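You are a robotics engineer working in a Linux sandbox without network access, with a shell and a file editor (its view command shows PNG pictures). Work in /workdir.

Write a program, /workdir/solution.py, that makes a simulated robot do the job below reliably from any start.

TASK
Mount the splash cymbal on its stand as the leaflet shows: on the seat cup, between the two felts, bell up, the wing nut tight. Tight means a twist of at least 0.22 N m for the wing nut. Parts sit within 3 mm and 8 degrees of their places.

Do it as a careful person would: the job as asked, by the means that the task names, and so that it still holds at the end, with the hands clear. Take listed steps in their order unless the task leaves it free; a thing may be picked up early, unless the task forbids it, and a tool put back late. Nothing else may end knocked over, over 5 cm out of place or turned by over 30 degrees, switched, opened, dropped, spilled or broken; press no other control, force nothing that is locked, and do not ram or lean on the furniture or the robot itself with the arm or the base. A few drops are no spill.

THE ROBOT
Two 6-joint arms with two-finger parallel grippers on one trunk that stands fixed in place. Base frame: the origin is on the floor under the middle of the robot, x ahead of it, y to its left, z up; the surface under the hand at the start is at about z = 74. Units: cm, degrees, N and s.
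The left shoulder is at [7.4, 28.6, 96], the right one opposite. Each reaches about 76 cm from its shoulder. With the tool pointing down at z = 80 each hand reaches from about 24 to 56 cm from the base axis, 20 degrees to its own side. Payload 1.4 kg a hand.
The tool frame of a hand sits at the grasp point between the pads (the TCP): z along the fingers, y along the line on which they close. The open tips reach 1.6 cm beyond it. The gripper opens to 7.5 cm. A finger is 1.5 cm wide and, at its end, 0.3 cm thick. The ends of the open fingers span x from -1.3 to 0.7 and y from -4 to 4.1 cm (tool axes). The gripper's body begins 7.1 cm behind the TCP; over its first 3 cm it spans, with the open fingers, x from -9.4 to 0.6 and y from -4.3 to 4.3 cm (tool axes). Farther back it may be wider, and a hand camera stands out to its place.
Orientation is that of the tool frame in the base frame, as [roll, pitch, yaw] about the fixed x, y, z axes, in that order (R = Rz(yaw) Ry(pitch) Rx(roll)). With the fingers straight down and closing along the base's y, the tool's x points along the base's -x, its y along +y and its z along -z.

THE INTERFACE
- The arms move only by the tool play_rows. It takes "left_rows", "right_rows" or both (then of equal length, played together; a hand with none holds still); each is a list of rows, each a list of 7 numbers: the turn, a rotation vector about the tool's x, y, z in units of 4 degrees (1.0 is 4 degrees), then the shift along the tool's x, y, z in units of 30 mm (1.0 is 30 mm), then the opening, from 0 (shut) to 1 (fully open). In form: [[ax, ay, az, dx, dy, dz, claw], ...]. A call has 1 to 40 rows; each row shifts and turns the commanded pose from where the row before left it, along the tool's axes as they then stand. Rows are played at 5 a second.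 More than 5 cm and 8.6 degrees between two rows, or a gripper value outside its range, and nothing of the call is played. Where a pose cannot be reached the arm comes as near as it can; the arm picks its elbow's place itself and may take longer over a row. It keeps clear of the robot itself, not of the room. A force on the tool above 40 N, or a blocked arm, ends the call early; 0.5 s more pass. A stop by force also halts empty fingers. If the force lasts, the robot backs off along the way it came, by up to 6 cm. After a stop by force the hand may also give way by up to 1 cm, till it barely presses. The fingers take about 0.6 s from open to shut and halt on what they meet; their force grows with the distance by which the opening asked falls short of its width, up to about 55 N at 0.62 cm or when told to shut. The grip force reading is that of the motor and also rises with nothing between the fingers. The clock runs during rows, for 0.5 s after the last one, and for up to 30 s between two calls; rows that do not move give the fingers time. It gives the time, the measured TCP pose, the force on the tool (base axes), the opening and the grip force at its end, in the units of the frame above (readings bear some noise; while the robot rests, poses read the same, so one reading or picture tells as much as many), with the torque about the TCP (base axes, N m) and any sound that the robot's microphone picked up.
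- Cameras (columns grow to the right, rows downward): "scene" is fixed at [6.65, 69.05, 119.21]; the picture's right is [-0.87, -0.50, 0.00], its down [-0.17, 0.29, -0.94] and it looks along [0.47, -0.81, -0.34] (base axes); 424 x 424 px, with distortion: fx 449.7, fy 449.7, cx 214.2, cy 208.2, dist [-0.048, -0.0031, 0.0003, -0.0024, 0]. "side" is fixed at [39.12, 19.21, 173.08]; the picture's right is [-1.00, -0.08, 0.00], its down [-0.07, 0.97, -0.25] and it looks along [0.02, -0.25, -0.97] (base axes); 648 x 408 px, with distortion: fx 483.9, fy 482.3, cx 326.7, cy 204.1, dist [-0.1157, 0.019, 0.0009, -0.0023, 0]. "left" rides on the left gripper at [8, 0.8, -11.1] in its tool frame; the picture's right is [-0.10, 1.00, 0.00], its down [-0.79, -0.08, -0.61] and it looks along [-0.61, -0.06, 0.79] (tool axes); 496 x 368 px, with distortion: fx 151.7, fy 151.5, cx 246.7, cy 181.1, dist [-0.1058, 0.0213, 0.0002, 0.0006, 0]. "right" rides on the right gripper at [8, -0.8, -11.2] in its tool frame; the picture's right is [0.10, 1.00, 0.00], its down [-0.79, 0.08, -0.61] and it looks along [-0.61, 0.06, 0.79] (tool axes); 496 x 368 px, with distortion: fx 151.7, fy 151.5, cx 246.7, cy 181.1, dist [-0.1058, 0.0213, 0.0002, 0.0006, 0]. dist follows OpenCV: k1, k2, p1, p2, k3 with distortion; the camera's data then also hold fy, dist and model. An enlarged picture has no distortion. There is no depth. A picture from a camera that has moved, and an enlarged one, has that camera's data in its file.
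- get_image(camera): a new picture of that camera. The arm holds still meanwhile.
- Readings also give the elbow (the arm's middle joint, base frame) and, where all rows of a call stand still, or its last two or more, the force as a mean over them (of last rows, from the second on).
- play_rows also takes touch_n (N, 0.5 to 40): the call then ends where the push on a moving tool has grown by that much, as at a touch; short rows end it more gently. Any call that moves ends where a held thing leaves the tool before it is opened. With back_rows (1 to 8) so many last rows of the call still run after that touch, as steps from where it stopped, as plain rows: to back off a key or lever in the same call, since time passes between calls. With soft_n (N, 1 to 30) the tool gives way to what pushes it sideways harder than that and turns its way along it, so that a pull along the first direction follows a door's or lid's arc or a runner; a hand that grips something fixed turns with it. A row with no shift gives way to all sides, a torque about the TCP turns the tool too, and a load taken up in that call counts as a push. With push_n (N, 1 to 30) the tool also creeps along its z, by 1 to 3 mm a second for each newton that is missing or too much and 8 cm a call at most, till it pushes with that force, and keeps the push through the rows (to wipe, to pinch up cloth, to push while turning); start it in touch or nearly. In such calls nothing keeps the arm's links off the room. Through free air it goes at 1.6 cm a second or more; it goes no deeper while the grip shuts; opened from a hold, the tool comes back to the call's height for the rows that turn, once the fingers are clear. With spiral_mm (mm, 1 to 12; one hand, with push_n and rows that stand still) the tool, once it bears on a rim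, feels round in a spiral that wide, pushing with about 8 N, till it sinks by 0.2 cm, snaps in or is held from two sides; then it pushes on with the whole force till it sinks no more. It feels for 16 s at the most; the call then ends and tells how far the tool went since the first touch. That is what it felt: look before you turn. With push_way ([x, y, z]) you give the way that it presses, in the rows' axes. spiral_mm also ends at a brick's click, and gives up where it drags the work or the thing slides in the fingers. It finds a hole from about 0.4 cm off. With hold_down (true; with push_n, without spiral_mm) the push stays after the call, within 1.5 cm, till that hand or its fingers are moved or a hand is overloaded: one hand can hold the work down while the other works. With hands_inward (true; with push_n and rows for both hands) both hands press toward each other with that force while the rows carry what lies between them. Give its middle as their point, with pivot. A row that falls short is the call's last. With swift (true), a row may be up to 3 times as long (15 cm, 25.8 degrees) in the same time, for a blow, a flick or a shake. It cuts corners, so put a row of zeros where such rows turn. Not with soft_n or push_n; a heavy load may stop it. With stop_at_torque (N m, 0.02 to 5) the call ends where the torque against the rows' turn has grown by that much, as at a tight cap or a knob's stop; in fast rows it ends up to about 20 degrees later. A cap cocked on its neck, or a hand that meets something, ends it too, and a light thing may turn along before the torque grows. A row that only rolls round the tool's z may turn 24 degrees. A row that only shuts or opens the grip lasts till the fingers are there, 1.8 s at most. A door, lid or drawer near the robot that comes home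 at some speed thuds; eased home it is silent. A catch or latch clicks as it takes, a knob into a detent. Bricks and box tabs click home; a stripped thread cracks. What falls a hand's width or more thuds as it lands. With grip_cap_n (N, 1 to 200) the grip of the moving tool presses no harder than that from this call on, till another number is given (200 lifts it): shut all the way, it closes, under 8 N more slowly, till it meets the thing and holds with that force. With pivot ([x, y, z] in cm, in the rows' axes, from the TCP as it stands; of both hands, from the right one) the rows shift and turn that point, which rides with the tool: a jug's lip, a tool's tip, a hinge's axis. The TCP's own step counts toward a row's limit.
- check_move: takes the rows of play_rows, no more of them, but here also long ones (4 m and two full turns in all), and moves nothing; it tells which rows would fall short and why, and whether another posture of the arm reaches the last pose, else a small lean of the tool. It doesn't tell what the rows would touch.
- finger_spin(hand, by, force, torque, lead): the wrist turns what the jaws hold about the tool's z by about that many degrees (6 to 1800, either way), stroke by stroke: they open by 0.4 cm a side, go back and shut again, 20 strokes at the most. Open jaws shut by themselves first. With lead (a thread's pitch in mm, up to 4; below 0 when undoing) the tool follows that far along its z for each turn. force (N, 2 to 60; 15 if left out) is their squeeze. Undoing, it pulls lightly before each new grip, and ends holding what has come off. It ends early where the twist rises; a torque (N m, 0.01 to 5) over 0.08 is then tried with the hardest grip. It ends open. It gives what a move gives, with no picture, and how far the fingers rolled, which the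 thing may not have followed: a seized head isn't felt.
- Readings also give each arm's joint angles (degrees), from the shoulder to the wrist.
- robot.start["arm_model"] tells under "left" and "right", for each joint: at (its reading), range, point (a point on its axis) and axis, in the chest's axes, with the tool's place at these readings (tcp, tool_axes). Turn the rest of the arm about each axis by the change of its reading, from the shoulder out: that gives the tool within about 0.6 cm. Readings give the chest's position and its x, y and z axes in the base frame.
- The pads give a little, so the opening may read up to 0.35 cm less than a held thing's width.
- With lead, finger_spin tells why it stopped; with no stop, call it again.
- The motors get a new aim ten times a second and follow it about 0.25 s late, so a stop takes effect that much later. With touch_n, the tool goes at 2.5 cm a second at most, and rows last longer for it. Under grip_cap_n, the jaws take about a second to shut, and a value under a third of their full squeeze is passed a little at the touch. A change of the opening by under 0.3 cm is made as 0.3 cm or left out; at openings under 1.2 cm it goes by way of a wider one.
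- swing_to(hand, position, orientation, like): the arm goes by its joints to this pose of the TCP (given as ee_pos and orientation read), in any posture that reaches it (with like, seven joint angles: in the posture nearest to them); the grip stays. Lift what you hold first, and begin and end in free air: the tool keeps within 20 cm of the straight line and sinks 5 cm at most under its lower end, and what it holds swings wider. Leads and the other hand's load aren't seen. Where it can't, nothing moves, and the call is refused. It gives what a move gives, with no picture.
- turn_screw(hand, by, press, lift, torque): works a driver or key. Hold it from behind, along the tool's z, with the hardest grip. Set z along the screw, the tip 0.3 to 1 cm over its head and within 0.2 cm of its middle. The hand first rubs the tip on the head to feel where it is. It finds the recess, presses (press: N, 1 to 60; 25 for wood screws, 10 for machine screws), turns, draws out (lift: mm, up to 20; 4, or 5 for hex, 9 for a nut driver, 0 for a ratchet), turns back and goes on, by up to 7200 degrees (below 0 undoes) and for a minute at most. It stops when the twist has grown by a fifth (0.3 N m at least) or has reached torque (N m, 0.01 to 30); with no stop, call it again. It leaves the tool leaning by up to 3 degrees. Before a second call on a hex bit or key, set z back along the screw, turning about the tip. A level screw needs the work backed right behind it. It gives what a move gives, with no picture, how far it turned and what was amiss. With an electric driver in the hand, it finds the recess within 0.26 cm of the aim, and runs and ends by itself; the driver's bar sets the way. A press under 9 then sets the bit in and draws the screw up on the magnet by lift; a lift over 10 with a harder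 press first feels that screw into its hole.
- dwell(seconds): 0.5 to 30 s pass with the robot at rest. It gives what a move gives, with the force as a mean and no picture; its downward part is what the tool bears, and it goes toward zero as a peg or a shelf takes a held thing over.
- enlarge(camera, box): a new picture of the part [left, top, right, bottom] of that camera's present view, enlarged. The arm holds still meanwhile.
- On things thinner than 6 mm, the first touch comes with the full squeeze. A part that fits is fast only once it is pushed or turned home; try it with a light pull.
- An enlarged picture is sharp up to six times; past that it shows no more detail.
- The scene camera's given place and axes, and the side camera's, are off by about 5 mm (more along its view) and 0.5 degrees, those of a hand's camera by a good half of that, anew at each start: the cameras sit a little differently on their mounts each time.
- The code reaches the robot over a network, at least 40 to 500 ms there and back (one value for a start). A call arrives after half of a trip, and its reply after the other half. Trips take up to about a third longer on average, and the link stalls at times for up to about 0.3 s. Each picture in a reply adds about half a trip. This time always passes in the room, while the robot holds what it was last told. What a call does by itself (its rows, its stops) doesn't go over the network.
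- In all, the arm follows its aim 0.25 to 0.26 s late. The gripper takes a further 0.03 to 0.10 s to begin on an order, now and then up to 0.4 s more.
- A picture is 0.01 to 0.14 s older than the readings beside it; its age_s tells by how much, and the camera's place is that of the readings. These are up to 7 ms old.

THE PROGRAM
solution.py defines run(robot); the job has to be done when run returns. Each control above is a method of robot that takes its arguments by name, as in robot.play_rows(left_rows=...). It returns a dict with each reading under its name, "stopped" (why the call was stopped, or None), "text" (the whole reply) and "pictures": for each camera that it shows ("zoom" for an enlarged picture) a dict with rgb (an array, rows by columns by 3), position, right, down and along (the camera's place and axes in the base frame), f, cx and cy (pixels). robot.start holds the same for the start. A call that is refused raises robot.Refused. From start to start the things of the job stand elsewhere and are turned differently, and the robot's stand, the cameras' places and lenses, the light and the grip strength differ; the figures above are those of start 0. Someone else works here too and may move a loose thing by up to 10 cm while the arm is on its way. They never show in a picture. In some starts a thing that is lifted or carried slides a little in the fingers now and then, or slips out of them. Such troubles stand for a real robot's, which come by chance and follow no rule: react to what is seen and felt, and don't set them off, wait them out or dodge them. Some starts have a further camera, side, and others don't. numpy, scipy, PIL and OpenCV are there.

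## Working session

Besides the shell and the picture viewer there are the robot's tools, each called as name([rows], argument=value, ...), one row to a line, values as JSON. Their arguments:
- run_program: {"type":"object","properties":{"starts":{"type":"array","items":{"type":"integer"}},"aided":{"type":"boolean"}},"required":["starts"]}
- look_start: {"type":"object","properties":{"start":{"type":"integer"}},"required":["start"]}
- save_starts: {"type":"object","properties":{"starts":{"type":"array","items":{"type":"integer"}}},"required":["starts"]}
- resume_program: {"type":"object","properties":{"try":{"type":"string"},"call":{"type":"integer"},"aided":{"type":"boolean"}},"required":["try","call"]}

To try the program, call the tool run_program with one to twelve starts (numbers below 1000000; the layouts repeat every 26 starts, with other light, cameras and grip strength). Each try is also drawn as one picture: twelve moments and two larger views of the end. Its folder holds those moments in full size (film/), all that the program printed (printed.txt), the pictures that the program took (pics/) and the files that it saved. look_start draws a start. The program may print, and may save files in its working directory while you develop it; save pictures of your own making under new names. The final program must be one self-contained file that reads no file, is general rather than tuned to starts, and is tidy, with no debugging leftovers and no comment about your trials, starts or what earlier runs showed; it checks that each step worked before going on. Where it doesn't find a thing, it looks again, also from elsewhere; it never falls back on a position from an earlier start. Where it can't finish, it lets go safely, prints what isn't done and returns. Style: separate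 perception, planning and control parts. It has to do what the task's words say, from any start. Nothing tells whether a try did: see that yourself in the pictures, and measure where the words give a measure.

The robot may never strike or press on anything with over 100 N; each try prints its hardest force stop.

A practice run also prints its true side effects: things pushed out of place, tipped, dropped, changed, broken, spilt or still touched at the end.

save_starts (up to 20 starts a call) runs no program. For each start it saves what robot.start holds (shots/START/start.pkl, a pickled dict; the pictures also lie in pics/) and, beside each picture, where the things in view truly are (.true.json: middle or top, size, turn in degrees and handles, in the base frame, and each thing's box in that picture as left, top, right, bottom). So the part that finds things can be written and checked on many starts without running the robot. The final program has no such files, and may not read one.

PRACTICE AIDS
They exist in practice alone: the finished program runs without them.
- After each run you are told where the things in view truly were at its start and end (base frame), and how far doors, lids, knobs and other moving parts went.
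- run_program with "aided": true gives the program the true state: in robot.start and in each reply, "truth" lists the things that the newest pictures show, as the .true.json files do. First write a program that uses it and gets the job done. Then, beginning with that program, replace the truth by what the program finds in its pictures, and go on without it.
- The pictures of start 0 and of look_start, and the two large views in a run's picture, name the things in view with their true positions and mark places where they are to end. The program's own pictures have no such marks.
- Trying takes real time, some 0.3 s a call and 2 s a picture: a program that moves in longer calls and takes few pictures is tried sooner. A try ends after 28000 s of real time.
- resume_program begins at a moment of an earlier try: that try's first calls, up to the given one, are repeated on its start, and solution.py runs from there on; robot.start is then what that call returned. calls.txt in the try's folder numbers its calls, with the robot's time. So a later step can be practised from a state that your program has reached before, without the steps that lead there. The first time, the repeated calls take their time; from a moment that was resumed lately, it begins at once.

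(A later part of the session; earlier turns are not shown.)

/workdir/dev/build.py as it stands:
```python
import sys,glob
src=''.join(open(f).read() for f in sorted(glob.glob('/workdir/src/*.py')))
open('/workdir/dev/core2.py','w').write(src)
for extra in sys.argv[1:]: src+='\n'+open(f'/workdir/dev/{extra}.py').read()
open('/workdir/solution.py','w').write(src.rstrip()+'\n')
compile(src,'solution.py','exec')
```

```bash
cd /workdir && cat src/e_planning.py
```

```text
# ======================================================================================
# Planning
# ======================================================================================

LYING = 55  # the tilt from which a part has to be stood up


class Setback(Exception):
    """A step did not work out."""


class Impasse(Exception):
    """A step did not work out however often it was tried."""


class Chain:
    """Forward and inverse kinematics of one arm, for many postures at once."""
    JOINTS = [0, 1, 3, 4, 5, 6]
    STRETCHED = 23  # the elbow's angle at which the arm is all but straight

    def __init__(self, start, side):
        model = start["arm_model"][side]
        chest = Pose(start["chest position"], np.array(start["chest axes"]).T)
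        self.home = np.radians(model["at"])[self.JOINTS]
        self.low, self.high = np.radians(model["range"])[self.JOINTS].T
        self.low[2] = np.radians(self.STRETCHED)
        self.points = chest.out(model["point"])[self.JOINTS]
        self.axes = unit(np.array(model["axis"]) @ chest.R.T)[self.JOINTS]
        self.tool = Pose(chest.out(model["tcp"]), turn(turn_of(chest.R @ np.array(model["tool_axes"]).T)))

    def frames(self, q):
        """Tool position, tool axes, Jacobian and joint places for each row of q."""
        q = np.atleast_2d(q)
        R, t = np.tile(np.eye(3), (len(q), 1, 1)), np.zeros((len(q), 3))
        points, axes = [], []
        for point, axis, angle in zip(self.points, self.axes, (q - self.home).T):
            points.append(R @ point + t)
            axes.append(R @ axis)
            R = R @ turn(angle[:, None] * axis)
            t = points[-1] - R @ point
        p, points, axes = R @ self.tool.p + t, np.stack(points, 1), np.stack(axes, 1)
        jacobian = np.concatenate([np.cross(axes, p[:, None] - points), axes], 2).transpose(0, 2, 1)
        return p, R @ self.tool.R, jacobian, points

    def poses(self, q):
        return [Pose(p, R) for p, R in zip(*self.frames(q)[:2])]

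    def solve(self, poses, seed):
        """Joint angles for each pose, and how far they fall short of it."""
        goal_p, goal_R = np.array([a.p for a in poses]), np.array([a.R for a in poses])
        q = np.broadcast_to(seed, (len(poses), 6)).copy()
        weight = np.array([1, 1, 1, 20, 20, 20.0])
        for _ in range(60):
            p, R, jacobian, _ = self.frames(q)
            miss = np.c_[goal_p - p, turn_of(goal_R @ R.transpose(0, 2, 1))] * weight
            if abs(miss).max() < 1e-4:
                break
            Jt = jacobian.transpose(0, 2, 1) * weight
            step = np.linalg.solve(Jt @ Jt.transpose(0, 2, 1) + 0.05 * np.eye(6), Jt @ miss[..., None])[..., 0]
            q = np.clip(q + step / np.maximum(abs(step).max(1, keepdims=True) / 0.3, 1), self.low, self.high)
        return q, np.linalg.norm(miss, axis=1)

    def margin(self, q):
        """Degrees to the nearest joint limit; those of a stretched elbow gain little and count less."""
        return np.degrees(np.minimum((q - self.low) / [1, 1, 3, 1, 1, 1], self.high - q).min(-1))

    def links(self, q):
        """Points along the forearm and the wrist."""
        joints = self.frames(q)[3]
        return np.hstack([np.linspace(joints[:, i], joints[:, i + 1], n, axis=1) for i, n in ((2, 9), (3, 4), (4, 3))])

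    def balls(self, q):
        """The same, with points in the hand."""
        p, R = self.frames(q)[:2]
        return np.hstack([self.links(q), p[:, None] + HAND_BALLS @ R.transpose(0, 2, 1)])


def way_in(part, pose):
    """The poses that lead to a grip; the first is the one to look from."""
    if part.kind is CYMBAL:
        out, ahead = part.outward(pose.p), pose.R[:, 2]
        return [pose.shifted(d) for d in (9 * UP - 4 * out - 2 * ahead, 7 * UP + 3.5 * out, 3.5 * out, 0)]
    return [pose.shifted(height * upward(pose)) for height in (4, 1.2, 0)]


def way_out(part, pose):
    if part.kind is CYMBAL:
        return [pose.shifted(up * UP + 3.5 * part.outward(pose.p)) for up in (0, 3)]
    return [pose.shifted(0.8 * upward(pose) - 2.2 * pose.R[:, 2])]


def upward(hand):
    """The steepest way up along the faces of the fingers."""
    return unit(UP - hand.R[2, 1] * hand.R[:, 1])


def upright(hand, held, place):
    """The pose to which a hand has to go so that what it holds stands upright at a place."""
    return Pose(place, turn_between(held.R[:, 2], UP) @ held.R) @ held.inv() @ hand


def offering(part, hand, held, place):
    """The pose that holds a part ready for the rod, with its hole at a place."""
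    pose = upright(hand, held, place - part.kind.hole * UP)
    return pose.turned(turn(unit(np.cross(UP, pose.R[:, 2])) * np.radians(part.grip.dip)), place)


def aimed(part, axes):
    """The poses with some given axes that aim at a part."""
    return [Pose(part.hold - R @ part.grip.pad, R) for R in axes]


def astride(nut, azimuth, lean):
    """The pose from which a nut on the rod is turned."""
    R = leaning(azimuth, lean)
    return Pose(nut.pose.out(1.4 * UP) - R @ NUT.grip.pad, R)


class Planner:
    """Chooses hand poses that the arms reach and that keep clear of the scene."""
    CLEAR = 2.5  # room round a travelling hand
    EASY_REACH, ASIDE = 43, 21  # ahead of the robot and beside the stand, where a part can be gripped from any side
    DETOURS = [(0, 0), (5, 0), (11, 0), (18, 0), (0, 6), (6, 7), (13, 9), (21, 9)]  # up, back
    VIEWPOINTS = [(-16, 18, 24, -10, 18), (-5, 25, 20, -25, 25), (-20, 9, 22, 0, 12)]  # from the board; azimuth, lean

    def __init__(self, scene):
        self.scene = scene
        self.scatter = 0.0  # chance added to the costs, so that a choice that keeps failing is varied

    def cheapest(self, options, complaint):
        """The option with the least cost, which is its first entry; gives the other entries."""
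        best = min(options, key=lambda option: option[0] + self.scatter * RANDOM.random(), default=None)
        if best is None:
            raise Setback(complaint)
        return best[1:]

    def margins(self, arm, poses):
        """Degrees to the nearest joint limit at each pose; below zero where the arm cannot take it."""
        q, short = arm.joints_for(poses)
        return np.where((short < 0.02) & (self.link_room(arm, q) > 0.3), arm.chain.margin(q), -1)

    def link_room(self, arm, q):
        """The distance from the forearm and the wrist to the things, the table and the trunk, in each posture."""
        links = arm.chain.links(q)
        near = KDTree(self.scene.obstacles(arm.load)).query(links)[0]
        gaps = near, links[..., 2] - BOARD_Z, self.before_leaflet(links), TRUNK.distance(arm.chain.balls(q))
        return np.hstack(gaps).min(1) - LINK_RADIUS

    def arm_room(self, arm, solids, q):
        """The distance from an arm and the solids of its hand to the other arm, in each posture."""
        other = self.scene.other(arm)
        balls = other.chain.balls(other.q)[0]
        local = np.array([pose.into(balls) for pose in arm.bias.true_poses(q)])
        links = KDTree(balls).query(arm.chain.links(q))[0] - LINK_RADIUS
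        return np.hstack([links] + [solid.distance(local) for solid in solids]).min(1) - LINK_RADIUS

    def before_leaflet(self, x):
        x = self.scene.board.pose.into(x)
        return LEAFLET_GAP + 0.5 * x[..., 2] - x[..., 0]

    def heights(self, solids, poses):
        corners = np.vstack([solid.points for solid in solids])
        placed = np.array([pose.out(corners) for pose in poses])
        return (placed[..., 2] - self.scene.ground(placed)).min(1)

    def room(self, solids, poses, apart):
        """The distance from some solids to the leaflet and to all things but one, at each pose."""
        points, corners = self.scene.obstacles(apart), np.vstack([solid.points for solid in solids])
        leaflet = self.before_leaflet(np.array([pose.out(corners) for pose in poses])).min(1)
        local = np.array([pose.into(points) for pose in poses])
        return np.min([leaflet] + [solid.distance(local).min(1) for solid in solids], axis=0)

    def crowding(self, arm, legs):
        """By how much a route comes too near to anything; near its ends less room will do."""
        solids = hand_solids(arm.width) + [HAND_CAMERA]
        if arm.load:
            solids.append(Hull(arm.pose.into(arm.load.points())))
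        path = np.vstack([np.linspace(a, b, int(np.degrees(abs(b - a).max()) / 3) + 2) for a, b in zip(legs, legs[1:])])
        poses = arm.bias.true_poses(path)
        room = np.min([self.room(solids, poses, arm.load), self.heights(solids, poses), self.link_room(arm, path),
                       self.arm_room(arm, solids, path)], axis=0)
        way = np.r_[0, np.cumsum(length(np.diff([pose.p for pose in poses], axis=0)))]
        needed = np.minimum(room[0] + 0.1 * way, room[-1] + 0.1 * (way[-1] - way)) - 0.1
        return max((np.minimum(needed, self.CLEAR) - room).max(), 0)

    def route(self, arm, goal):
        """Postures that lead to a goal, by way of points above or behind both ends where need be.

        A load is rather lifted to its height first than carried up on a slant.
        """
        ends = []
        for pose in arm.pose, goal:
            backward = -unit(pose.R[:, 2] * [1, 1, 0])
            q, short = arm.joints_for([pose.shifted(up * UP + back * backward) for up, back in self.DETOURS])
            ends.append(q[short < 0.02])
        if short[0] >= 0.02:
            raise Setback(f"the {arm.side} arm does not reach its goal")
        routes = [np.array([arm.q, a, b, ends[1][0]]) for a, b in product([arm.q, *ends[0]], ends[1])]
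        efforts = [length(np.diff(legs, axis=0)).sum() for legs in routes]
        if arm.load:
            efforts += 0.05 * np.maximum([goal.p[2] - arm.bias.true_poses(legs[1])[0].p[2] for legs in routes], 0)
        best, least = None, np.inf
        for i in np.argsort(efforts):
            if efforts[i] < least and (cost := efforts[i] + 3 * self.crowding(arm, routes[i])) < least:
                best, least = routes[i], cost
        if self.crowding(arm, best) > self.CLEAR - 0.5:
            raise Setback(f"the {arm.side} arm has no clear way")
        return [b for a, b in zip(best, best[1:]) if length(b - a) > 0.003]

    def swivel(self, arm, poses, centre):
        """The middle and the half width of the turns about a vertical axis that keep some poses in reach."""
        yaws = np.arange(0, 360, 5)
        margins = self.margins(arm, [pose.turned(yawed(yaw), centre) for yaw in yaws for pose in poses])
        blocked = yaws[margins.reshape(len(yaws), -1).min(1) < 3]
        gaps = np.diff(np.r_[blocked, blocked[0] + 360])
        return wrapped(blocked[gaps.argmax()] + gaps.max() / 2), gaps.max() / 2 - 5

    def threading(self, arm, part, hand, held):
        """The pose that holds a part over the rod, and the half width of the arm's swivel there.

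        It lies in the middle of the swivel; for the nut, at the end from which it is screwed on.
        """
        top = self.scene.on_rod(ROD_TOP)
        poses = [offering(part, hand, held, top + height * UP) for height in (2.2, -part.grip.depth)]
        middle, half = self.swivel(arm, poses, top)
        return poses[0].turned(yawed(middle + np.clip(half - 5, 0, 50) * (part.kind is NUT)), top), half

    def across(self, arm, place):
        """Whether a place lies on the other arm's side of the stand."""
        return arm.sign * (place - self.scene.stand.pose.p)[1] < 0

    def grips(self, arm, part, poses):
        """Those poses in which an arm can close on a part, raised clear of the ground and each with its cost."""
        solids = hand_solids(part.grip.opening) + [HAND_CAMERA]
        lifts = np.maximum(0.2 - self.heights(solids, poses), 0)
        ways = [way_in(part, pose.shifted(lift * UP)) for pose, lift in zip(poses, lifts)]
        margins = np.minimum(*(self.margins(arm, [way[end] for way in ways]) for end in (0, -1)))
        remote = length(part.hold - arm.chain.points[0]) / 30 + self.across(arm, part.origin)
        for way, lift, margin in zip(ways, lifts, margins):
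            if margin > 2 and lift < 0.5 and (room := self.room(solids, way, part).min()) > 0.15:
                yield 3 / np.sqrt(margin) + 2 * max(1.5 - room, 0) + remote + lift, way[-1]

    def takings(self, part):
        """Ways to take a part with the most useful grip that it allows where it lies; notes that grip."""
        kind, tilt = part.kind, part.pose.tilt()
        for part.grip, plan, suitable in ((kind.grip, self.grasps, tilt < LYING),
                                          (kind.by_faces, self.scoops, kind is CYMBAL),
                                          (kind.by_faces, self.rightings, kind is not CYMBAL and tilt > 30),
                                          (ANYHOW, self.snatches, kind is not CYMBAL)):
            if suitable and (options := list(plan(part))):
                return options
        part.grip = kind.grip
        return []

    def grasps(self, part):
        """Ways to take a part that stands or leans to the rod: cost, arm and pose."""
        kind, tilt = part.kind, turn_between(UP, part.pose.R[:, 2])
        azimuths = bearing(tilt.T @ part.pose.R[:, 0]) + np.array([-90, 90]) if kind is NUT else range(-180, 180, 10)
        frames = [np.eye(3)] if part.pose.tilt() < 6 else [tilt] if kind is CYMBAL else [tilt, np.eye(3)]
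        for arm, lean, frame in product(self.scene.arms, kind.leans, frames):
            axes = [frame @ leaning(azimuth, lean, kind.roll * arm.sign) for azimuth in azimuths]
            yield from self.deliveries(arm, part, self.grips(arm, part, aimed(part, axes)), 2 * len(frames) - 1)

    def scoops(self, part):
        """Ways to slip a finger under the rim of a fallen cymbal, where it stands off the ground."""
        rims = part.pose.out(circle(CYMBAL.radius, 0.07, 24))
        for arm, roll in product(self.scene.arms, (-90, 90)):
            poses = []
            for rim, skew, lean in product(rims, (-35, 0, 35), (70, 60, 45, 25)):
                R = leaning(bearing(part.pose.p - rim) + skew, lean, roll)
                poses.append(Pose(rim + R @ [0, np.sign(R[2, 1]) * part.grip.opening / 2, 0], R))
            grips = [(cost + 10 * (1 + pose.R[:, 2] @ part.outward(pose.p)), pose)
                     for cost, pose in self.grips(arm, part, poses)]
            yield from self.deliveries(arm, part, grips, 3)

    def deliveries(self, arm, part, grips, count):
        """The best few of some grips, with the cost of bringing the part to the rod added."""
        for cost, pose in sorted(grips, key=lambda grip: grip[0])[:count]:
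            over_rod, half = self.threading(arm, part, pose, part.gripped(pose))
            narrow = max((60 if part.kind is NUT else 25) - half, 0) / 10
            if half >= 0:
                yield cost + narrow + abs(180 - over_rod.tilt() - part.kind.leans[0]) / 15, arm, pose

    def rightings(self, part):
        """Ways to take a lying part by its faces and stand it up."""
        _, flank, axis = part.pose.R.T
        down = -flank * np.sign(flank[2]) if part.kind is NUT else unit(axis * axis[2] - UP)
        leans = np.radians(range(-20, 21, 10) if part.kind is NUT else range(-50, 51, 10))
        for arm, closing in product(self.scene.arms, (axis, -axis)):
            poses = aimed(part, [turn(axis * lean) @ np.c_[np.cross(closing, down), closing, down] for lean in leans])
            grips = [(cost + length(pose.R[:, 2] - down), pose) for cost, pose in self.grips(arm, part, poses)]
            yield from self.transfers(arm, part, grips)

    def snatches(self, part):
        """Ways to take a part anyhow and put it down elsewhere."""
        for arm, lean, sector in product(self.scene.arms, (10, 30, 42, 49), range(-180, 180, 60)):
            axes = [leaning(azimuth, lean) for azimuth in range(sector, sector + 60, 10)]
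            yield from self.transfers(arm, part, self.grips(arm, part, aimed(part, axes)))

    def transfers(self, arm, part, grips):
        """The best of some grips, with the cost of putting the part down added."""
        for cost, pose in sorted(grips, key=lambda grip: grip[0])[:1]:
            for ending in sorted(ending for ending, _ in self.setting_down(arm, part, pose, part.pose))[:1]:
                yield cost + ending, arm, pose

    def free_spot(self, part):
        """Where a part is put down: the cymbal on its peg, any other on the board, in the open and in easy reach."""
        if part.kind is CYMBAL:
            return self.scene.peg.pose.p + (PEG_HEIGHT + CYMBAL.hole) * UP
        spots = self.scene.board.pose.out(block(range(-7, 6), range(-24, 25), [0]))
        room = KDTree(self.scene.obstacles(part)[:, :2]).query(spots[:, :2])[0]
        y = self.scene.stand.pose.p[1]
        wish = [self.EASY_REACH, y + np.copysign(self.ASIDE, part.origin[1] - y), BOARD_Z]
        return spots[(length(spots - wish) + 4 * np.maximum(6 - room, 0)).argmin()]

    def placings(self, arm, part, hand, held):
        """Poses in which a held part touches its free spot, each with its cost.

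        One that leans a little falls upright by itself. One that cannot be stood up at once
        is laid with its top toward the robot, from where it can.
        """
        spot = self.free_spot(part)
        if part.kind is CYMBAL:
            yield from ((0, offering(part, hand, held, spot).turned(yawed(yaw), spot)) for yaw in range(0, 360, 5))
            return
        level = upright(hand, held, spot)
        dipping, outward = unit(np.cross(UP, level.R[:, 2])), unit((spot - arm.chain.points[0]) * [1, 1, 0])
        ways = [(abs(tilt) / 10 if abs(tilt) < LYING else 17, level.turned(turn(dipping * np.radians(tilt)), spot))
                for tilt in (*np.arange(-part.kind.steady, part.kind.steady + 1, 7.5), -115, -90, 90, 115)]
        ways.append((15 if held.tilt() < 150 else 30, hand.shifted(spot - held.p)))
        for (cost, pose), yaw in product(ways, range(0, 360, 15)):
            pose = pose.turned(yawed(yaw), spot)
            placed = Thing(part.solids, pose @ hand.inv() @ held)
            cost += (placed.pose.tilt() > LYING) * 4 * placed.pose.R[:, 2] @ outward
            yield cost, pose.shifted((spot[2] - placed.points()[:, 2].min()) * UP)

    def setting_down(self, arm, part, hand, held):
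        """Those placings that the arm can make, raised where the hand would meet the ground."""
        shut, opened = (hand_solids(width) + [HAND_CAMERA] for width in (part.grip.widths[1], part.grip.opening))
        costs, poses = zip(*self.placings(arm, part, hand, held))
        drops = np.maximum(-self.heights(shut, poses), 0)
        poses = [pose.shifted(drop * UP) for pose, drop in zip(poses, drops)]
        margins = np.minimum(*(self.margins(arm, [pose.shifted(up * UP) for pose in poses]) for up in (0, 4)))
        for pose, cost, margin, drop in zip(poses, costs, margins, drops):
            if margin > 2 and drop < 1 and (room := self.room(opened, [pose], part)[0]) > 0.15:
                yield cost + 3 / np.sqrt(margin) + 2 * max(1.5 - room, 0) + 6 * drop, pose

    def dragging(self, part):
        """The arm and the poses that slide a fallen cymbal by its bell, past the peg, to the board's end."""
        x, y, z = self.scene.board.pose.into(part.pose.p)
        goal = self.scene.board.pose.out([np.copysign(max(abs(x), 9.5), x), np.copysign(BOARD_HALF[1] - 2, y), z])
        options = []
        for arm, azimuth, lean in product(self.scene.arms, (-25, 0, 25), (10, 25, 40)):
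            R = leaning(azimuth, lean)
            poses = [Pose(place + 0.7 * UP - R @ [0.5, 0, 1.6], R) for place in np.linspace(part.pose.p, goal, 16)]
            margin = self.margins(arm, [poses[0].shifted(4 * UP), *poses]).min()
            if margin > 2 and self.room(hand_solids(BELL_WIDTH) + [HAND_CAMERA], poses, part).min() > 0.15:
                options.append((3 / np.sqrt(margin) + (abs(azimuth) + lean) / 50, arm, poses))
        return self.cheapest(options, "the cymbal is out of reach")

    def strokes(self, nut):
        """The arm, the lean and the range of azimuths with which the nut is best turned."""
        options = []
        for arm, lean in product(self.scene.arms, (33, 40, 47)):
            pose = astride(nut, 0, lean)
            middle, half = self.swivel(arm, [pose.shifted(up * UP) for up in (-1.2, 1.8)], nut.pose.p)
            if half >= 50 and self.margins(arm, [astride(nut, middle, lean).shifted(3 * UP)])[0] > 2:
                options.append((lean / 7 + max(70 - half, 0) / 10, arm, lean, middle - 45, middle + min(half, 55)))
        return self.cheapest(options, "the wing nut is out of reach")

    def post(self, arm):
        """From where a hand watches the other one work at the rod."""
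        place = self.scene.on_rod(ROD_TOP) + [-2, 19 * arm.sign, 4]
        poses = [Pose(place, leaning(-15 * arm.sign, lean)) for lean in (28, 38, 48)]
        return poses[np.minimum(self.margins(arm, poses), 8).argmax()]

    def viewpoints(self, part):
        arms = sorted(self.scene.arms, key=lambda arm: length(arm.chain.points[0] - part.pose.p))
        for (x, y, z, azimuth, lean), arm in product(self.VIEWPOINTS, arms):
            pose = Pose(self.scene.board.pose.p + [x, y * arm.sign, z], leaning(azimuth * arm.sign, lean))
            if self.margins(arm, [pose])[0] > 2:
                yield arm, pose

    @staticmethod
    def rest(arm):
        return Pose([28, 36 * arm.sign, 100], leaning(0, 18))
```

```bash
cd /workdir && cat src/f_arm.py
```

```text
# ======================================================================================
# Control: the arms
# ======================================================================================

class Bias:
    """Kalman filter for how the true hand pose differs from what the motors read.

    State: joint offsets, a steady pose offset, and a local one that fades as the arm moves on.
    """
    SAG = np.radians([0, 0.54, 0, 2.5, 0, 0]) / 30
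    LOCAL = spread(0.13, 0.2) ** 2

    def __init__(self, chain, q):
        self.chain, self.q = chain, q
        self.x = np.zeros(18)
        joints = np.radians([0.8, 0.7, 0.5, 2.6, 1.1, 2.0])
        mix = np.eye(18)
        mix[6:9, :6] = -chain.frames(q)[2][0, :3]
        self.P = mix @ np.diag(np.r_[joints ** 2, spread(0.5, 0.4) ** 2, self.LOCAL]) @ mix.T

    def joint_offsets(self, q):
        _, R, jacobian, _ = self.chain.frames(q)
        lever = jacobian[:, 2] + np.cross(jacobian[:, 3:].transpose(0, 2, 1), -15 * R[:, None, :, 2])[..., 2]
        return self.x[:6] - self.SAG * lever

    def true_poses(self, q):
        return [pose.moved(self.x[6:12] + self.x[12:]) for pose in self.chain.poses(q + self.joint_offsets(q))]

    def joints_for(self, poses, seed):
        offset = self.x[6:12] + self.x[12:]
        q, short = self.chain.solve([pose.moved(-offset) for pose in poses], seed)
        return q - self.joint_offsets(q), short

    def advance(self, q):
        keep = np.exp(-np.linalg.norm(q - self.q) / 0.6 - 0.02)
        fade = np.r_[np.ones(12), np.full(6, keep)]
        self.q, self.x = q, fade * self.x
        self.P = self.P * np.outer(fade, fade) + np.diag(np.r_[np.zeros(12), self.LOCAL * (1 - keep ** 2)])

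    def sensitivity(self):
        return np.c_[self.chain.frames(self.q)[2][0], np.eye(6), np.eye(6)]

    def sigma(self):
        H = self.sensitivity()
        return np.sqrt(np.diag(H @ self.P @ H.T))

    def observe(self, pose, covariance):
        self.advance(self.q)
        H = self.sensitivity()
        gain = self.P @ H.T @ np.linalg.inv(H @ self.P @ H.T + covariance)
        start, self.P = self.x, self.P - gain @ H @ self.P
        for _ in range(3):
            self.x = start + gain @ (pose.minus(self.true_poses(self.q)[0]) + H @ (self.x - start))


class Friction:
    """Each joint trails its aim by centre + BAND * direction; the centre is learnt while it moves."""
    BAND = np.radians([0.14, 0.85, 0.44, 0.35, 0.32, 0.35])

    def __init__(self):
        self.centre, self.doubt = np.zeros(6), np.full(6, 5.0)

    def lag(self, direction):
        return self.centre + self.BAND * direction

    def learn(self, lag, direction, moved):
        surprise = lag - self.lag(direction)
        sliding = (direction != 0) & ((abs(moved) > np.radians(0.08)) | (surprise * direction > 0))
        self.doubt += 5 * min(length(moved), 0.5) + 0.05
        gain = sliding * self.doubt / (self.doubt + 1)
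        self.centre += gain * surprise
        self.doubt *= 1 - gain


class Arm:
    """One arm with its gripper; poses are true ones, as the pictures tell them."""
    OPENING = 7.5
    STIFFNESS = np.array([80, 80, 80, 12, 10, 10])  # of the joints, N m per radian

    def __init__(self, robot, side):
        self.robot, self.side, self.sign = robot, side, 1 if side == "left" else -1
        self.chain = Chain(robot.start, side)
        self.friction = Friction()
        self.reply = robot.start
        self.q = self.read_joints()
        self.bias = Bias(self.chain, self.q)
        self.hand = Thing([])
        self.calibrated = False
        self.mount = self.read_pose().inv() @ camera_pose(robot.start["pictures"][side])
        self.aim, self.aim_q = self.read_pose(), self.q
        self.direction = np.zeros(6)
        self.claw = 1.0
        self.load = None
        self.update(robot.start)

    def reading(self, name):
        return self.reply[f"{self.side}_{name}"]

    @property
    def width(self):
        return self.reading("width")

    @property
    def pose(self):
        return self.hand.pose

    def read_pose(self):
        turned = Rotation.from_euler("xyz", self.reading("orientation"), degrees=True)
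        return Pose(self.reading("ee_pos"), turned.as_matrix())

    def read_joints(self):
        """The joints' readings, refined by that of the pose."""
        q = np.radians(self.reading("joint angles"))[Chain.JOINTS]
        p, R, jacobian, _ = (column[0] for column in self.chain.frames(q))
        weight = np.radians(0.03) / spread(0.012, 0.04)
        J = jacobian * weight[:, None]
        return q + np.linalg.solve(J.T @ J + np.eye(6), J.T @ (weight * self.read_pose().minus(Pose(p, R))))

    def update(self, reply):
        self.reply = reply
        self.q = self.read_joints()
        self.bias.advance(self.q)
        self.hand.solids = hand_solids(self.width)
        self.place_hand(self.bias.true_poses(self.q)[0])

    def place_hand(self, pose):
        if self.load is not None:
            self.load.pose = pose @ self.hand.pose.inv() @ self.load.pose
        self.hand.pose = pose

    def observe(self, pose, covariance):
        self.bias.observe(pose, covariance + np.diag(spread(0.005, 0.02) ** 2))
        self.place_hand(self.bias.true_poses(self.q)[0])

    def joints_for(self, poses, nearby=False):
        return self.bias.joints_for(poses, self.q if nearby else self.chain.home)

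    def play(self, rows, **options):
        """Play rows; tells what cut them short, if anything did."""
        for first in range(0, len(rows), 40):
            reply = self.robot.play_rows(**{self.side + "_rows": rows[first:first + 40]}, **options)
            self.update(reply)
            if trouble := reply["stopped"] or "out of reach" in reply["text"] and "a pose was out of reach":
                self.aim, self.aim_q, self.direction = self.read_pose(), self.q, np.zeros(6)
                return trouble
        return ""

    def row_to(self, aim):
        """Rows that take the commanded pose to aim, each within the allowed step."""
        step = self.aim.inv() @ aim
        turning = turn_of(step.R)
        n = int(max(np.linalg.norm(step.p) / 4.5, np.degrees(np.linalg.norm(turning)) / 8)) + 1
        self.aim = aim
        return [[*map(float, np.degrees(turning) / n / 4), *map(float, step.p @ turn(turning * k / n) / n / 3),
                 float(self.claw)] for k in range(n)]

    def command(self, aims):
        """Run through joint aims; a stop, a shortfall or the loss of the load is a setback."""
        trouble = self.play([row for aim in self.chain.poses(np.array([*aims, aims[-1]])) for row in self.row_to(aim)])
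        part = self.load
        if part and part.known and ("left the tool" in trouble or self.width < min(part.grip.widths[0] / 2, 0.3)):
            part.known, trouble = False, f"the {part.kind.name} left the fingers"
        if trouble:
            raise Setback(trouble)

    def follow(self, path, free=True):
        """Run through joint postures, leading each joint by its friction."""
        before = last = self.q
        aims = []
        for q in path:
            moving = abs(q - last) > np.radians(0.03)
            self.direction = np.where(moving, np.sign(q - last), self.direction)
            self.aim_q = np.where(moving, q + self.friction.lag(self.direction), self.aim_q)
            last = np.where(moving, q, last)
            aims.append(np.clip(self.aim_q, self.chain.low + 0.01, self.chain.high - 0.01))
        self.command(aims)
        if not free:
            return
        if length(self.reading("wrist_force")) > 8 and length(self.chain.poses(last)[0].p - self.read_pose().p) > 0.8:
            self.follow(np.linspace(self.q, before, 6)[1:], free=False)
            raise Setback(f"the {self.side} hand met something")
        self.friction.learn(self.aim_q - self.q, self.direction, self.q - before)

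    @staticmethod
    def easing(steps):
        return (1 - np.cos(np.linspace(0, np.pi, int(1.5 * steps) + 3)[1:])) / 2

    def travel(self, q):
        """Go to a posture by the joints."""
        reach = length(self.chain.poses(q)[0].p - self.read_pose().p)
        steps = self.easing(max(np.degrees(abs(q - self.q).max()) / 5, reach / 2.5))
        self.follow(self.q + steps[:, None] * (q - self.q))

    def trace(self, poses, free=True):
        path, short = self.joints_for(poses, nearby=True)
        if short.max() > 0.3:
            raise Setback(f"the {self.side} arm does not reach a pose")
        self.follow(path, free)

    def move(self, pose, free=True):
        """Go to a pose along a straight line; free tells that nothing is touched on the way."""
        way = pose.minus(self.pose)
        steps = self.easing(max(length(way[:3]) / 1.5, np.degrees(length(way[3:])) / 4))
        self.trace([self.pose.moved(s * way) for s in steps], free)

    def settle(self, pose, within, tries=4):
        """Move to a pose and take out what the friction leaves over."""
        for _ in range(tries):
            miss = pose.minus(self.pose)
            if length(miss[:3]) > within or np.degrees(length(miss[3:])) > 10 * within:
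                self.move(pose)

    def press(self, poses, point, pushes):
        """Run through poses while pushing down on a point, by aiming the soft joints beyond them."""
        path = self.joints_for(poses, nearby=True)[0]
        forces = -np.outer(pushes, UP)
        wrenches = np.c_[forces, np.cross(point - np.array([pose.p for pose in poses]), forces)] / 100
        self.follow(path + np.einsum("nij,ni->nj", self.chain.frames(path)[2], wrenches) / self.STIFFNESS, False)

    def relax(self):
        """Stop pushing: aim at where the arm is."""
        aims = np.linspace(self.aim_q, self.q, 4)[1:]
        self.aim_q, self.direction = self.q, np.zeros(6)
        self.command(aims)

    def touch_down(self):
        self.play(self.row_to(self.aim.shifted((BOARD_Z - self.pose.p[2]) * UP)), touch_n=6)
        self.relax()

    def grip(self, width, force=200):
        self.claw = width / self.OPENING
        for _ in range(3):
            if not self.play([[0, 0, 0, 0, 0, 0, float(self.claw)]] * 2, grip_cap_n=force):
                break

    def take(self, part):
        """Shut on a part; tells whether the fingers met what they should."""
        self.grip(0, part.grip.squeeze)
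        if not part.grip.widths[0] < self.width < part.grip.widths[1]:
            return False
        self.load, part.pose, part.handled, part.mounted = part, part.gripped(self.pose), True, False
        if part.grip is FELT.grip:
            part.scale = np.array([1, self.width / (2 * FELT.radius), 1])
        return True

    def unload(self):
        part, self.load = self.load, None
        part.scale = np.ones(3)
        return part
```

```bash
cd /workdir && cat src/g_job.py
```

```text
# ======================================================================================
# Control: the job
# ======================================================================================

class Job:
    ATTEMPTS = 9
    TIGHT = 0.4  # N m beyond the joints' friction, well over the 0.22 N m asked for
    LIGHT, FIRM = 3.0, 14.0  # N on the nut; the firm push keeps the loose stand from turning along
    SURVEYS = [(30, 18, 99, -10, 18), (34, 22, 103, -15, 28), (26, 24, 101, -20, 12)]  # left hand; azimuth, lean

    def __init__(self, robot):
        self.arms = [Arm(robot, "right"), Arm(robot, "left")]
        self.scene = Scene(self.arms)
        self.planner = Planner(self.scene)
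        self.surveyed = self.tight = False
        self.twists = []  # readings while the nut runs free
        self.strained = 0  # degrees turned against nearly the full twist

    def do(self):
        self.persevere(self.survey)
        for part in self.scene.parts[:-1]:
            self.persevere(self.mount, part)
        self.persevere(self.fasten, self.scene.parts[-1])

    def leave(self):
        """Take the hands away; a part for which no good place is found is set down on what lies below it."""
        try:
            self.persevere(self.withdraw)
        finally:
            for arm in self.arms:
                if arm.load:
                    arm.touch_down()
                    self.back_off(arm, arm.load)

    def persevere(self, step, *arguments):
        for attempt in range(self.ATTEMPTS):
            self.planner.scatter = 0.7 * max(attempt - 2, 0)
            try:
                self.let_go()
                return step(*arguments)
            except Setback as setback:
                print(f"Setback: {setback}.")
        raise Impasse("too many setbacks")

    def withdraw(self):
        for arm in self.inner_first() if self.surveyed else ():
            self.go(arm, self.planner.rest(arm))

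    def undone(self):
        steps = [f"the {part.kind.name} is not mounted" for part in self.scene.parts if not part.mounted]
        return steps + ["the wing nut is not tight"] * (not self.tight)

    # Getting about and finding things

    def go(self, arm, pose):
        for q in self.planner.route(arm, pose):
            arm.travel(q)

    def inner_first(self):
        return sorted(self.arms, key=lambda arm: arm.sign * (arm.pose.p - self.scene.board.pose.p)[1])

    def make_way(self, arm, place):
        """Send the other arm to its post, or to rest if this one is to work on its side."""
        other = self.scene.other(arm)
        self.go(other, self.planner.rest(other) if self.planner.across(arm, place) else self.planner.post(other))

    def survey(self):
        scene = self.scene
        for x, y, z, azimuth, lean in self.SURVEYS:
            for arm in self.inner_first():
                arm.travel(arm.joints_for([Pose([x, y * arm.sign, z], leaning(azimuth * arm.sign, lean))])[0][0])
            views = {arm: wide_view(arm) for arm in self.arms}
            for arm, view in views.items():
                if not arm.calibrated:
                    calibrate_camera(arm, view)
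            if all(arm.calibrated for arm in self.arms) and scene.find_board(list(views.values())):
                break
        else:
            raise Setback("the board was not found")
        self.surveyed = True
        for part in sorted([scene.stand, *scene.parts], key=lambda part: "brass dark red edge".index(part.kind.look)):
            for arm in self.arms[::-1] if part.kind is CYMBAL else self.arms:
                if scene.find(part, arm, views[arm]):
                    break
        felts = [part for part in scene.parts if part.kind is FELT]
        if all(felt.known for felt in felts):
            nearer_first = sorted((felt.pose for felt in felts), key=lambda pose: length(pose.p - scene.stand.pose.p))
            for felt, pose in zip(felts, nearer_first):
                felt.pose = pose
                scene.note(felt)

    def seek(self, part):
        """Look from one place after another for a part that is not known; on the rod first."""
        scene = self.scene
        if part.handled and not part.known:
            for arm in self.inner_first():
                self.go(arm, self.planner.post(arm))
            scene.find_on_rod(part, self.arms)
            self.check_stand()
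            for arm in self.arms:
                if not part.known:
                    scene.find(part, arm, scene.look(arm))
        for arm, pose in () if part.known else self.planner.viewpoints(part):
            self.go(arm, pose)
            if scene.find(part, arm, scene.look(arm)):
                break
        if not part.known:
            raise Setback(f"the {part.kind.name} was not found")

    def check_stand(self):
        if not self.scene.stand.known:
            raise Setback("the stand is not where it was")

    # Taking and putting down

    def fetch(self, part):
        """Take a part and lift it; gives the arm that holds it."""
        options = self.planner.takings(part)
        if not options and (part.kind is CYMBAL or self.scene.under_cymbal(part)):
            (self.drag if part.kind is CYMBAL else self.uncover)(part)
            options = self.planner.takings(part)
        kind, part.known = part.kind, bool(options)
        arm, pose = self.planner.cheapest(options, f"the {kind.name} cannot be gripped")
        offset = part.pose.inv() @ pose
        self.make_way(arm, part.hold)
        arm.grip(part.grip.opening)
        self.go(arm, way_in(part, pose)[0])
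        wide = self.scene.look(arm)
        self.check_stand()
        if not self.scene.confirm(part, arm, wide):
            self.scene.find(part, arm, wide)
            raise Setback(f"the {kind.name} is not where it was")
        pose = part.pose @ offset
        for waypoint in way_in(part, pose)[1:]:
            arm.settle(waypoint, 0.15)
        if not arm.take(part):
            self.back_off(arm, part)
            raise Setback(f"the grip missed the {kind.name}")
        arm.move(arm.pose.shifted((4 + max(BOARD_Z - part.points()[:, 2].min(), 0)) * UP))
        return arm

    def drag(self, part):
        """Slide a cymbal that lies flat to where its rim juts out."""
        if part.pose.tilt() > 15:
            return
        arm, poses = self.planner.dragging(part)
        self.make_way(arm, part.hold)
        arm.grip(BELL_WIDTH)
        self.go(arm, poses[0].shifted(4 * UP))
        self.scene.look(arm)
        arm.settle(poses[0].shifted(1.2 * UP), 0.15)
        arm.trace([pose.shifted(-0.8 * UP) for pose in poses[:1] * 2 + poses], free=False)
        arm.move(poses[-1].shifted(4 * UP), free=False)
        part.known = False
        self.seek(part)

    def uncover(self, part):
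        """Take the cymbal off to get at a part that lies under it, and put it back."""
        covers = [other for other in self.scene.parts[2:] if other.mounted]
        for other in *covers[::-1], part:
            self.persevere(self.set_aside, other)
        for other in covers:
            self.persevere(self.mount, other)

    def set_aside(self, part):
        self.seek(self.scene.stand)
        self.seek(part)
        self.put_down(self.fetch(part))

    def back_off(self, arm, part):
        """Open the fingers and take them off the part."""
        if arm.load:
            arm.unload()
        arm.grip(part.grip.opening)
        for waypoint in way_out(part, arm.pose):
            arm.move(waypoint)

    def put_down(self, arm):
        """Stand the held part on a free spot."""
        part = arm.load
        options = self.planner.setting_down(arm, part, arm.pose, part.pose)
        pose, = self.planner.cheapest(options, f"the {part.kind.name} cannot be put down")
        self.make_way(arm, self.planner.free_spot(part))
        self.go(arm, pose.shifted(4 * UP))
        self.scene.look(arm)
        arm.settle(pose.shifted(UP), 0.15)
        arm.move(pose.shifted(-0.15 * UP), free=False)
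        part.origin = part.middle
        self.back_off(arm, part)
        arm.move(arm.pose.shifted(4 * UP))
        self.scene.find(part, arm, self.scene.look(arm))

    def let_go(self):
        """Free both hands after a setback."""
        for arm in self.arms:
            part = arm.load
            if part and (part.mounted or not part.known):
                arm.relax()
                self.back_off(arm, part)
            elif part:
                lift = self.scene.on_rod(ROD_TOP + 1.5)[2] - part.hole[2]
                if lift > 0 and length((part.hole - self.scene.stand.pose.p)[:2]) < 2:
                    arm.move(arm.pose.shifted(lift * UP), free=False)
                self.put_down(arm)

    # Putting a part on the rod

    def mount(self, part):
        """Put a part on the rod; one that lies awkwardly is first stood up in the open."""
        for _ in range(4):
            self.seek(self.scene.stand)
            self.seek(part)
            if part.mounted:
                return
            arm = self.fetch(part)
            if part.grip.depth:
                self.thread(arm, part)
                self.back_off(arm, part)
                return self.check_seat(part, self.arms)
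            self.put_down(arm)
        raise Setback(f"the {part.kind.name} does not stay upright")

    def holding(self, arm, height):
        """The pose that holds the load with its hole at a height over the rod's top."""
        return offering(arm.load, arm.pose, arm.load.pose, self.scene.on_rod(ROD_TOP + height))

    def measure(self, arm):
        """Where the hole of the load is, from the rod's top."""
        part = arm.load
        seen = self.scene.gauge(part, self.arms) >= GLIMPSED
        self.check_stand()
        if not seen:
            raise Setback(f"the {part.kind.name} is not seen in the fingers")
        return part.hole - self.scene.on_rod(ROD_TOP)

    def thread(self, arm, part):
        """Bring the held part over the rod and down on it."""
        other = self.scene.other(arm)
        self.go(arm, self.planner.threading(arm, part, arm.pose, part.pose)[0])
        self.go(other, self.planner.post(other))
        self.measure(arm)
        for _ in range(6):
            self.go(arm, self.planner.threading(arm, part, arm.pose, part.pose)[0])
            if self.centre(arm) and self.lower(arm) and (part.kind is not NUT or self.engage(arm)):
                part.mounted = True
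                return
            arm.move(self.holding(arm, 1.5), free=False)
        raise Setback(f"the {part.kind.name} does not go on the rod")

    def centre(self, arm):
        """Bring the load's hole just over the rod, coming from above; tells whether it got there."""
        for tolerance in 0.15, 0.15, 0.18, 0.22:
            arm.settle(self.holding(arm, 1.2), 0.08)
            arm.move(self.holding(arm, 0.5))
            if length(self.measure(arm)[:2]) < tolerance and arm.load.pose.tilt() < 3 + arm.load.grip.dip:
                return True
        return False

    def lower(self, arm):
        """Let the load down the rod in steps; tells whether it got all the way."""
        depth = arm.load.grip.depth
        if not all(self.sink(arm, height) for height in np.linspace(0.1, -depth, int(depth / 0.7) + 2)):
            return False
        miss = self.measure(arm)
        return length(miss[:2]) < 0.35 and miss[2] < 0.7 - depth

    def sink(self, arm, height):
        """Let the load down to a height; where it catches, it is rubbed to and fro till it drops in."""
        goal, slant = self.holding(arm, height), bearing(arm.load.pose.R[:, 2])
        arm.move(goal, free=False)
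        for angle in 0, 90, 45, 135, 20, 110:
            if arm.pose.p[2] - goal.p[2] < 0.5:
                break
            sweep = np.outer(0.85 * np.sin(np.linspace(0, 2 * np.pi, 17)[1:]), yawed(slant + angle)[:, 0])
            arm.trace([goal.shifted(aside) for aside in sweep], free=False)
        return arm.pose.p[2] - goal.p[2] < 0.5

    def check_seat(self, part, arms):
        self.scene.find_on_rod(part, arms)
        self.check_stand()
        if not part.mounted:
            raise Setback(f"the {part.kind.name} is not on its seat")

    # Screwing the nut on

    def fasten(self, nut):
        self.mount(nut)
        arm, lean, low, high = self.planner.strokes(nut)
        other = self.scene.other(arm)
        self.go(other, self.planner.rest(other))
        arm.grip(arm.OPENING)
        self.go(arm, astride(nut, low + 45, lean).shifted(2.5 * UP))
        self.check_seat(nut, [arm])
        arm.move(astride(nut, low + 45, lean))
        for _ in range(40):
            if self.stroke(arm, nut, lean, low, high):
                break
        else:
            raise Setback("the wing nut does not get tight")
        self.back_off(arm, nut)
        self.check_seat(nut, [arm])
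        if nut.pose.p[2] > self.scene.on_rod(nut.seat + 0.3)[2]:
            raise Setback("the wing nut sticks before it meets the felt")
        self.tight = True

    def engage(self, arm):
        """Turn the held nut onto the thread; tells whether it then resists a light pull."""
        middle, half = self.planner.swivel(arm, [arm.pose, *way_out(arm.load, arm.pose)], arm.load.pose.p)
        self.screw(arm, min(half - middle, 110))
        height = arm.pose.p[2]
        arm.move(arm.pose.shifted(0.9 * UP), free=False)
        caught = arm.pose.p[2] - height < 0.5
        arm.relax()
        return caught

    def stroke(self, arm, nut, lean, low, high):
        """Swing back, grip the nut by its hub or its wing tips and turn it on; tells whether it is tight."""
        now = bearing(arm.pose.R[:, 2])
        start = high - (high - bearing(nut.pose.R[:, 0])) % 90
        arm.trace([astride(nut, now + s * (start - now), lean) for s in arm.easing(abs(start - now) / 8)])
        self.check_seat(nut, [arm])
        start += wrapped(bearing(nut.pose.R[:, 0]) - start, 90)
        arm.settle(astride(nut, min(start, high + 3), lean), 0.15, 2)
        arm.grip(0)
        tight = False
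        if min(abs(arm.width - 2 * half) for half in (HUB_RADIUS, NUT.radius)) < 0.4:
            arm.load = nut
            tight = self.screw(arm, start - low)
            arm.unload()
        arm.grip(arm.OPENING)
        return tight

    def screw(self, arm, angle):
        """Turn the held nut clockwise by an angle at the most; tells whether it has got tight."""
        nut = arm.load
        start, point = arm.pose, nut.hold
        idle = np.median(self.twists + [0.05] * 3)
        near = nut.pose.p[2] < self.scene.on_rod(nut.seat + 0.3)[2]
        turned = push = twist = 0
        while turned < angle and twist < self.TIGHT and self.strained < 30:
            step = min(np.clip((self.TIGHT - twist) / 0.025, 5, 15), angle - turned) if push else 0
            pushes = np.linspace(push, self.FIRM if near or twist > 0.12 else max(push, self.LIGHT), 4)[1:]
            angles = np.linspace(turned, turned + step, 4)[1:]
            arm.press([start.turned(yawed(-a), point) for a in angles], point, pushes)
            turned, push, twist = turned + step, pushes[-1], arm.reading("torque")[2] - idle
            if step and not near:
                self.twists.append(twist + idle)
            self.strained += step * (near and twist > 0.75 * self.TIGHT)
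        arm.relax()
        return twist >= self.TIGHT or self.strained >= 30


def run(robot):
    job = Job(robot)
    for step in job.do, job.leave:
        try:
            step()
        except Exception as trouble:  # whatever ends the job, the hands still have to let go
            print(f"Stopped: {trouble}.")
    print("Not done: " + ", ".join(job.undone()) + "." if job.undone() else "The cymbal is mounted.")
```

```bash
cd /workdir && cp -r src dev/src_055 && python3 dev/build.py dbg && awk 'length>120' src/*.py; cat dev/dbg.py | head -120; df -h . | tail -1
```

```text
# ---- development harness ----
import pickle, sys, os
np.set_printoptions(precision=2,suppress=True,linewidth=170)
import builtins
LOGF=open('log.txt','a',buffering=1)
def print(*a):
    builtins.print(*a,file=LOGF)
    t=' '.join(map(str,a))
    if t.startswith(('Setback','Stopped','Not done','The cymbal','   !!','>')) or LOUD: builtins.print(t.replace('; the commanded pose is now the measured one','')[:190])
LOUD=False
class Spy:
    def __init__(s,robot): s.r=robot; s.start=robot.start; s.n=0; s.truth={}; s.Refused=robot.Refused; s.note(robot.start)
    def note(s,r):
        seen={}
        for t in r.get('truth') or []: seen.setdefault(t['name'],[]).append(t)
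        s.truth.update(seen)
    def __getattr__(s,k):
        if k.startswith('__') or k=='r': raise AttributeError(k)
        f=getattr(s.r,k)
        def g(**kw):
            r=f(**kw); s.n+=1; s.note(r)
            if k not in('get_image','enlarge'):
                extra=[l for l in r['text'].split('\n') if l and not l.startswith(('time_s','left_','right_','chest','right joints','left joints','stops so far')) and 'stops so far' not in l]
                if extra or r['stopped']: print('   !!',s.n,str(extra)[:300])
            return r
        return g
    def __getstate__(s): return dict(n=s.n,truth=s.truth)
    def __setstate__(s,d): s.__dict__.update(d)
    def T(s,name): return ' '.join(f"{t['centre']} yaw{t['yaw']} tilt{t['tilt']}" for t in s.truth.get(name,[]))
def overlay(view, traces, scale=2):
    im = cv2.resize((255*(view.rgb[..., ::-1]/255)**.75).astype(np.uint8), None, fx=scale, fy=scale, interpolation=cv2.INTER_CUBIC)
    for t in traces:
        if t.view is not view: continue
        for u, g in zip(t.uv, getattr(t, 'good', np.ones(len(t.uv), bool))):
            cv2.circle(im, (int(((u[0] + .5) * scale - .5) * 16), int(((u[1] + .5) * scale - .5) * 16)), 7, (0, 255, 0) if g else (255, 0, 255), -1, cv2.LINE_AA, 4)
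    return im
LAST=[]; NSAVE=[0]
_refine=refine
def refine(*a,**k):
    r=_refine(*a,**k); LAST[:]=r[0]; return r
def shot(tag,views=None,traces=None):
    traces=LAST if traces is None else traces
    views=views or list({id(t.view):t.view for t in traces}.values())
    os.makedirs('ov',exist_ok=True)
    for v in views:
        NSAVE[0]+=1; cv2.imwrite(f'ov/{NSAVE[0]:03d}_{tag}.jpg',overlay(v,traces),[1,90])
Pose.__repr__=lambda s:f'{s.p} t{np.degrees(np.arcsin(s.R[:2,2]))}'
def state(a,tag=''):
    print(f'#{a.robot.n}',tag,a.side[0],a.pose.p,'lag',a.aim.p-a.read_pose().p,'F',a.reading('wrist_force'),'T',a.reading('torque'),'w',a.width,a.reading('grasp_force'))
class Pk(pickle.Pickler):
    def reducer_override(s,o):
        if isinstance(o,Kind): return (eval,('__import__("builtins").DEVG["%s"]'%{'stand':'STAND','seat cup':'CUP','felt':'FELT','cymbal':'CYMBAL','wing nut':'NUT'}[o.name],))
        if isinstance(o,type) and globals().get(o.__name__) is o: return (eval,('__import__("builtins").DEVG["%s"]'%o.__name__,))
        return NotImplemented
import builtins; builtins.DEVG=globals()
def save(obj,spy,tag):
    for a in obj.arms: a.reply={k:v for k,v in a.reply.items() if k!='pictures'}
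    Pk(open(f'state_{spy.n}_{tag}.pkl','wb')).dump(obj); print('saved',spy.n,tag)
def load(path,robot):
    obj=pickle.load(open(path,'rb')); spy=obj.arms[0].robot; spy.r=robot; spy.start=robot.start; spy.Refused=robot.Refused
    return obj,spy

NAMES={'seat cup':'seat cup','wing nut':'wing nut','felt':'cymbal felt','cymbal':'splash cymbal','stand':'cymbal stand'}
SPY=[None]
def al(P): return f'az{bearing(P.R[:,2]):.0f} l{np.degrees(np.arccos(-P.R[2,2])):.0f}'
def log(*a): print(f'#{SPY[0].n}',*a)
def tru(p):
    T=SPY[0].truth.get(NAMES[p.kind.name])
    if not T: return ''
    t=min(T,key=lambda t:length(np.array(t['centre'])-p.middle)); return f"| truth {t['centre']} y{t['yaw']} t{t['tilt']}"
def hook(cls,name,after=None,before=None):
    f=getattr(cls,name)
    def g(*a,**k):
        c=before(*a,**k) if before else None
        r=f(*a,**k)
        if after: after(r,c,*a,**k)
        return r
    setattr(cls,name,g)
BEST=[0]
hook(Scene,'best_of',lambda r,c,*a:BEST.__setitem__(0,r))
def _find(r,c,s,p,a,w): log('find',p.kind.name,a.side[0],r,f'{BEST[0]:.2f}',*[t.tint() for t in LAST if t.thing is p],p.middle,f't{p.pose.tilt():.0f} y{bearing(p.pose.R[:,0]):.0f}',tru(p)); shot('find_'+p.kind.name,traces=s.traces([LAST[0].view],[p]) if LAST else []); (not r) and shot('findwide',[w],[])
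hook(Scene,'find',_find)
hook(Scene,'find_board',lambda r,c,s,v:(log('board',r,s.board.pose.p,f'{bearing(s.board.pose.R[:,0]):.1f} {agreement(LAST):.2f}'),shot('board')))
def _look(r,c,s,a):
    b,t=agreement(LAST,s.board),agreement(LAST,s.stand); d=a.pose.minus(c)
    if b<.62 or t<.4 or length(d[:3])>.5 or VERB: log('look',a.side[0],f'board {b:.2f} stand {t:.2f} d',d[:3],np.degrees(d[3:])); shot('look',[r])
hook(Scene,'look',_look,lambda s,a:a.pose)
hook(Scene,'confirm',lambda r,c,s,p,a,w:(log('confirm',p.kind.name,a.side[0],al(a.pose),r,f'{agreement(LAST):.2f}',p.pose.p-c.p,f't{p.pose.tilt():.0f}',[t.tint() for t in LAST]),shot('confirm')),lambda s,p,a,w:p.pose)
def _gauge(r,c,s,p,arms,groups=None):
    log('gauge',p.kind.name,r>=GLIMPSED,f'{agreement(LAST,p):.2f} rod {agreement(LAST,s.stand):.2f} hole',p.hole-s.on_rod(ROD_TOP),f't{p.pose.tilt():.1f} y{bearing(p.pose.R[:,0]):.0f} d',p.pose.p-c.p,tru(p),'tint',*[t.tint() for t in LAST if t.thing is p])
    if len(arms)>1 or agreement(LAST,p)<.6 or VERB: shot('gauge',[v for v in {id(t.view):t.view for t in LAST}.values() if v.f[0]>160])
hook(Scene,'gauge',_gauge,lambda s,p,*a:p.pose)
hook(Arm,'take',lambda r,c,a,p:log('take',r,'w',a.width,'F',a.reading('wrist_force'),'off',c),lambda a,p:a.pose.into(p.hold)-p.grip.pad)
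hook(Job,'lower',lambda r,c,j,a:log('lower',r,al(a.pose),'F',a.reading('wrist_force'),'w',a.width))
hook(Job,'sink',lambda r,c,j,a,h:SPY[0].n-c>1 and log('sink',f'{h:.1f}',SPY[0].n-c,r),lambda j,a,h:SPY[0].n)
hook(Job,'engage',lambda r,c,j,a:log('engage',r,RISE))
TW=[]; RISE=[0]
hook(Arm,'move',lambda r,c,a,*x,**k:RISE.__setitem__(0,round(float(a.pose.p[2]-c),2)),lambda a,*x,**k:a.pose.p[2])
hook(Arm,'press',lambda r,c,a,*x:TW.append((a.reading('torque')[2],*a.reading('wrist_force'))))
def _screw(r,c,j,a,g):
    T=np.array(TW); log('screw',a.side[0],r,c,'->',al(a.pose),'w',a.width,'T',T[:,0],'Fz',T[-1,3],f'lat {length(T[:,1:3]).max():.1f}',SPY[0].T('cymbal stand')); TW.clear()
hook(Job,'screw',_screw,lambda j,a,g:al(a.pose))
def _step(j,step,*a):
    if SAVE: save(j,SPY[0],step.__name__+(str(j.scene.parts.index(a[0])) if a else ''))
hook(Job,'persevere',None,_step)
FL=[]
hook(Arm,'follow',lambda r,c,a,path,free=True:FL.append(dict(n=SPY[0].n,side=a.side,q0=c[0],aim0=c[1],x=c[2],path=np.array(path),aim=a.aim_q,q=a.q,dir=a.direction,free=free,J=a.chain.frames(a.q)[2][0],load=a.load and a.load.kind.name,F=a.reading('wrist_force'),T=a.reading('torque'))),lambda a,*x,**k:(a.q,a.aim_q,a.friction.centre.copy()))
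def peek(a,tag,x=None):
    w=wide_view(a); p=a.load; v=close_view(a,w,a.pose.out([0,0,1]),3.6); shot(tag,[v],[Trace(v,p,[a.hand])] if p else [])
def _lifted(a,c,j,p):
    if p.grip is not p.kind.grip: peek(a,'lifted'); log('lifted',a.width,tru(p))
hook(Job,'fetch',_lifted)
def _bo(j,a,k):
    if a.load and a.load.known and a.pose.p[2]<80: peek(a,'down'); log('down',al(a.pose),a.width,a.load.middle,f't{a.load.pose.tilt():.0f}',tru(a.load),a.reading('wrist_force'))
hook(Job,'back_off',None,_bo)
def _lg(j):
    for a in j.arms:
        if a.load and not a.load.known:
            wide_view(a); [wide_view(o) for o in j.arms if o is not a]
            print('> lost',a.load.kind.name,'at',a.load.middle,'w',a.width,'from',a.load.origin,'stand',j.scene.stand.pose.p[:2],'now',SPY[0].T(NAMES[a.load.kind.name]))
/dev/vda        252G  8.5G   73G  11% /
```

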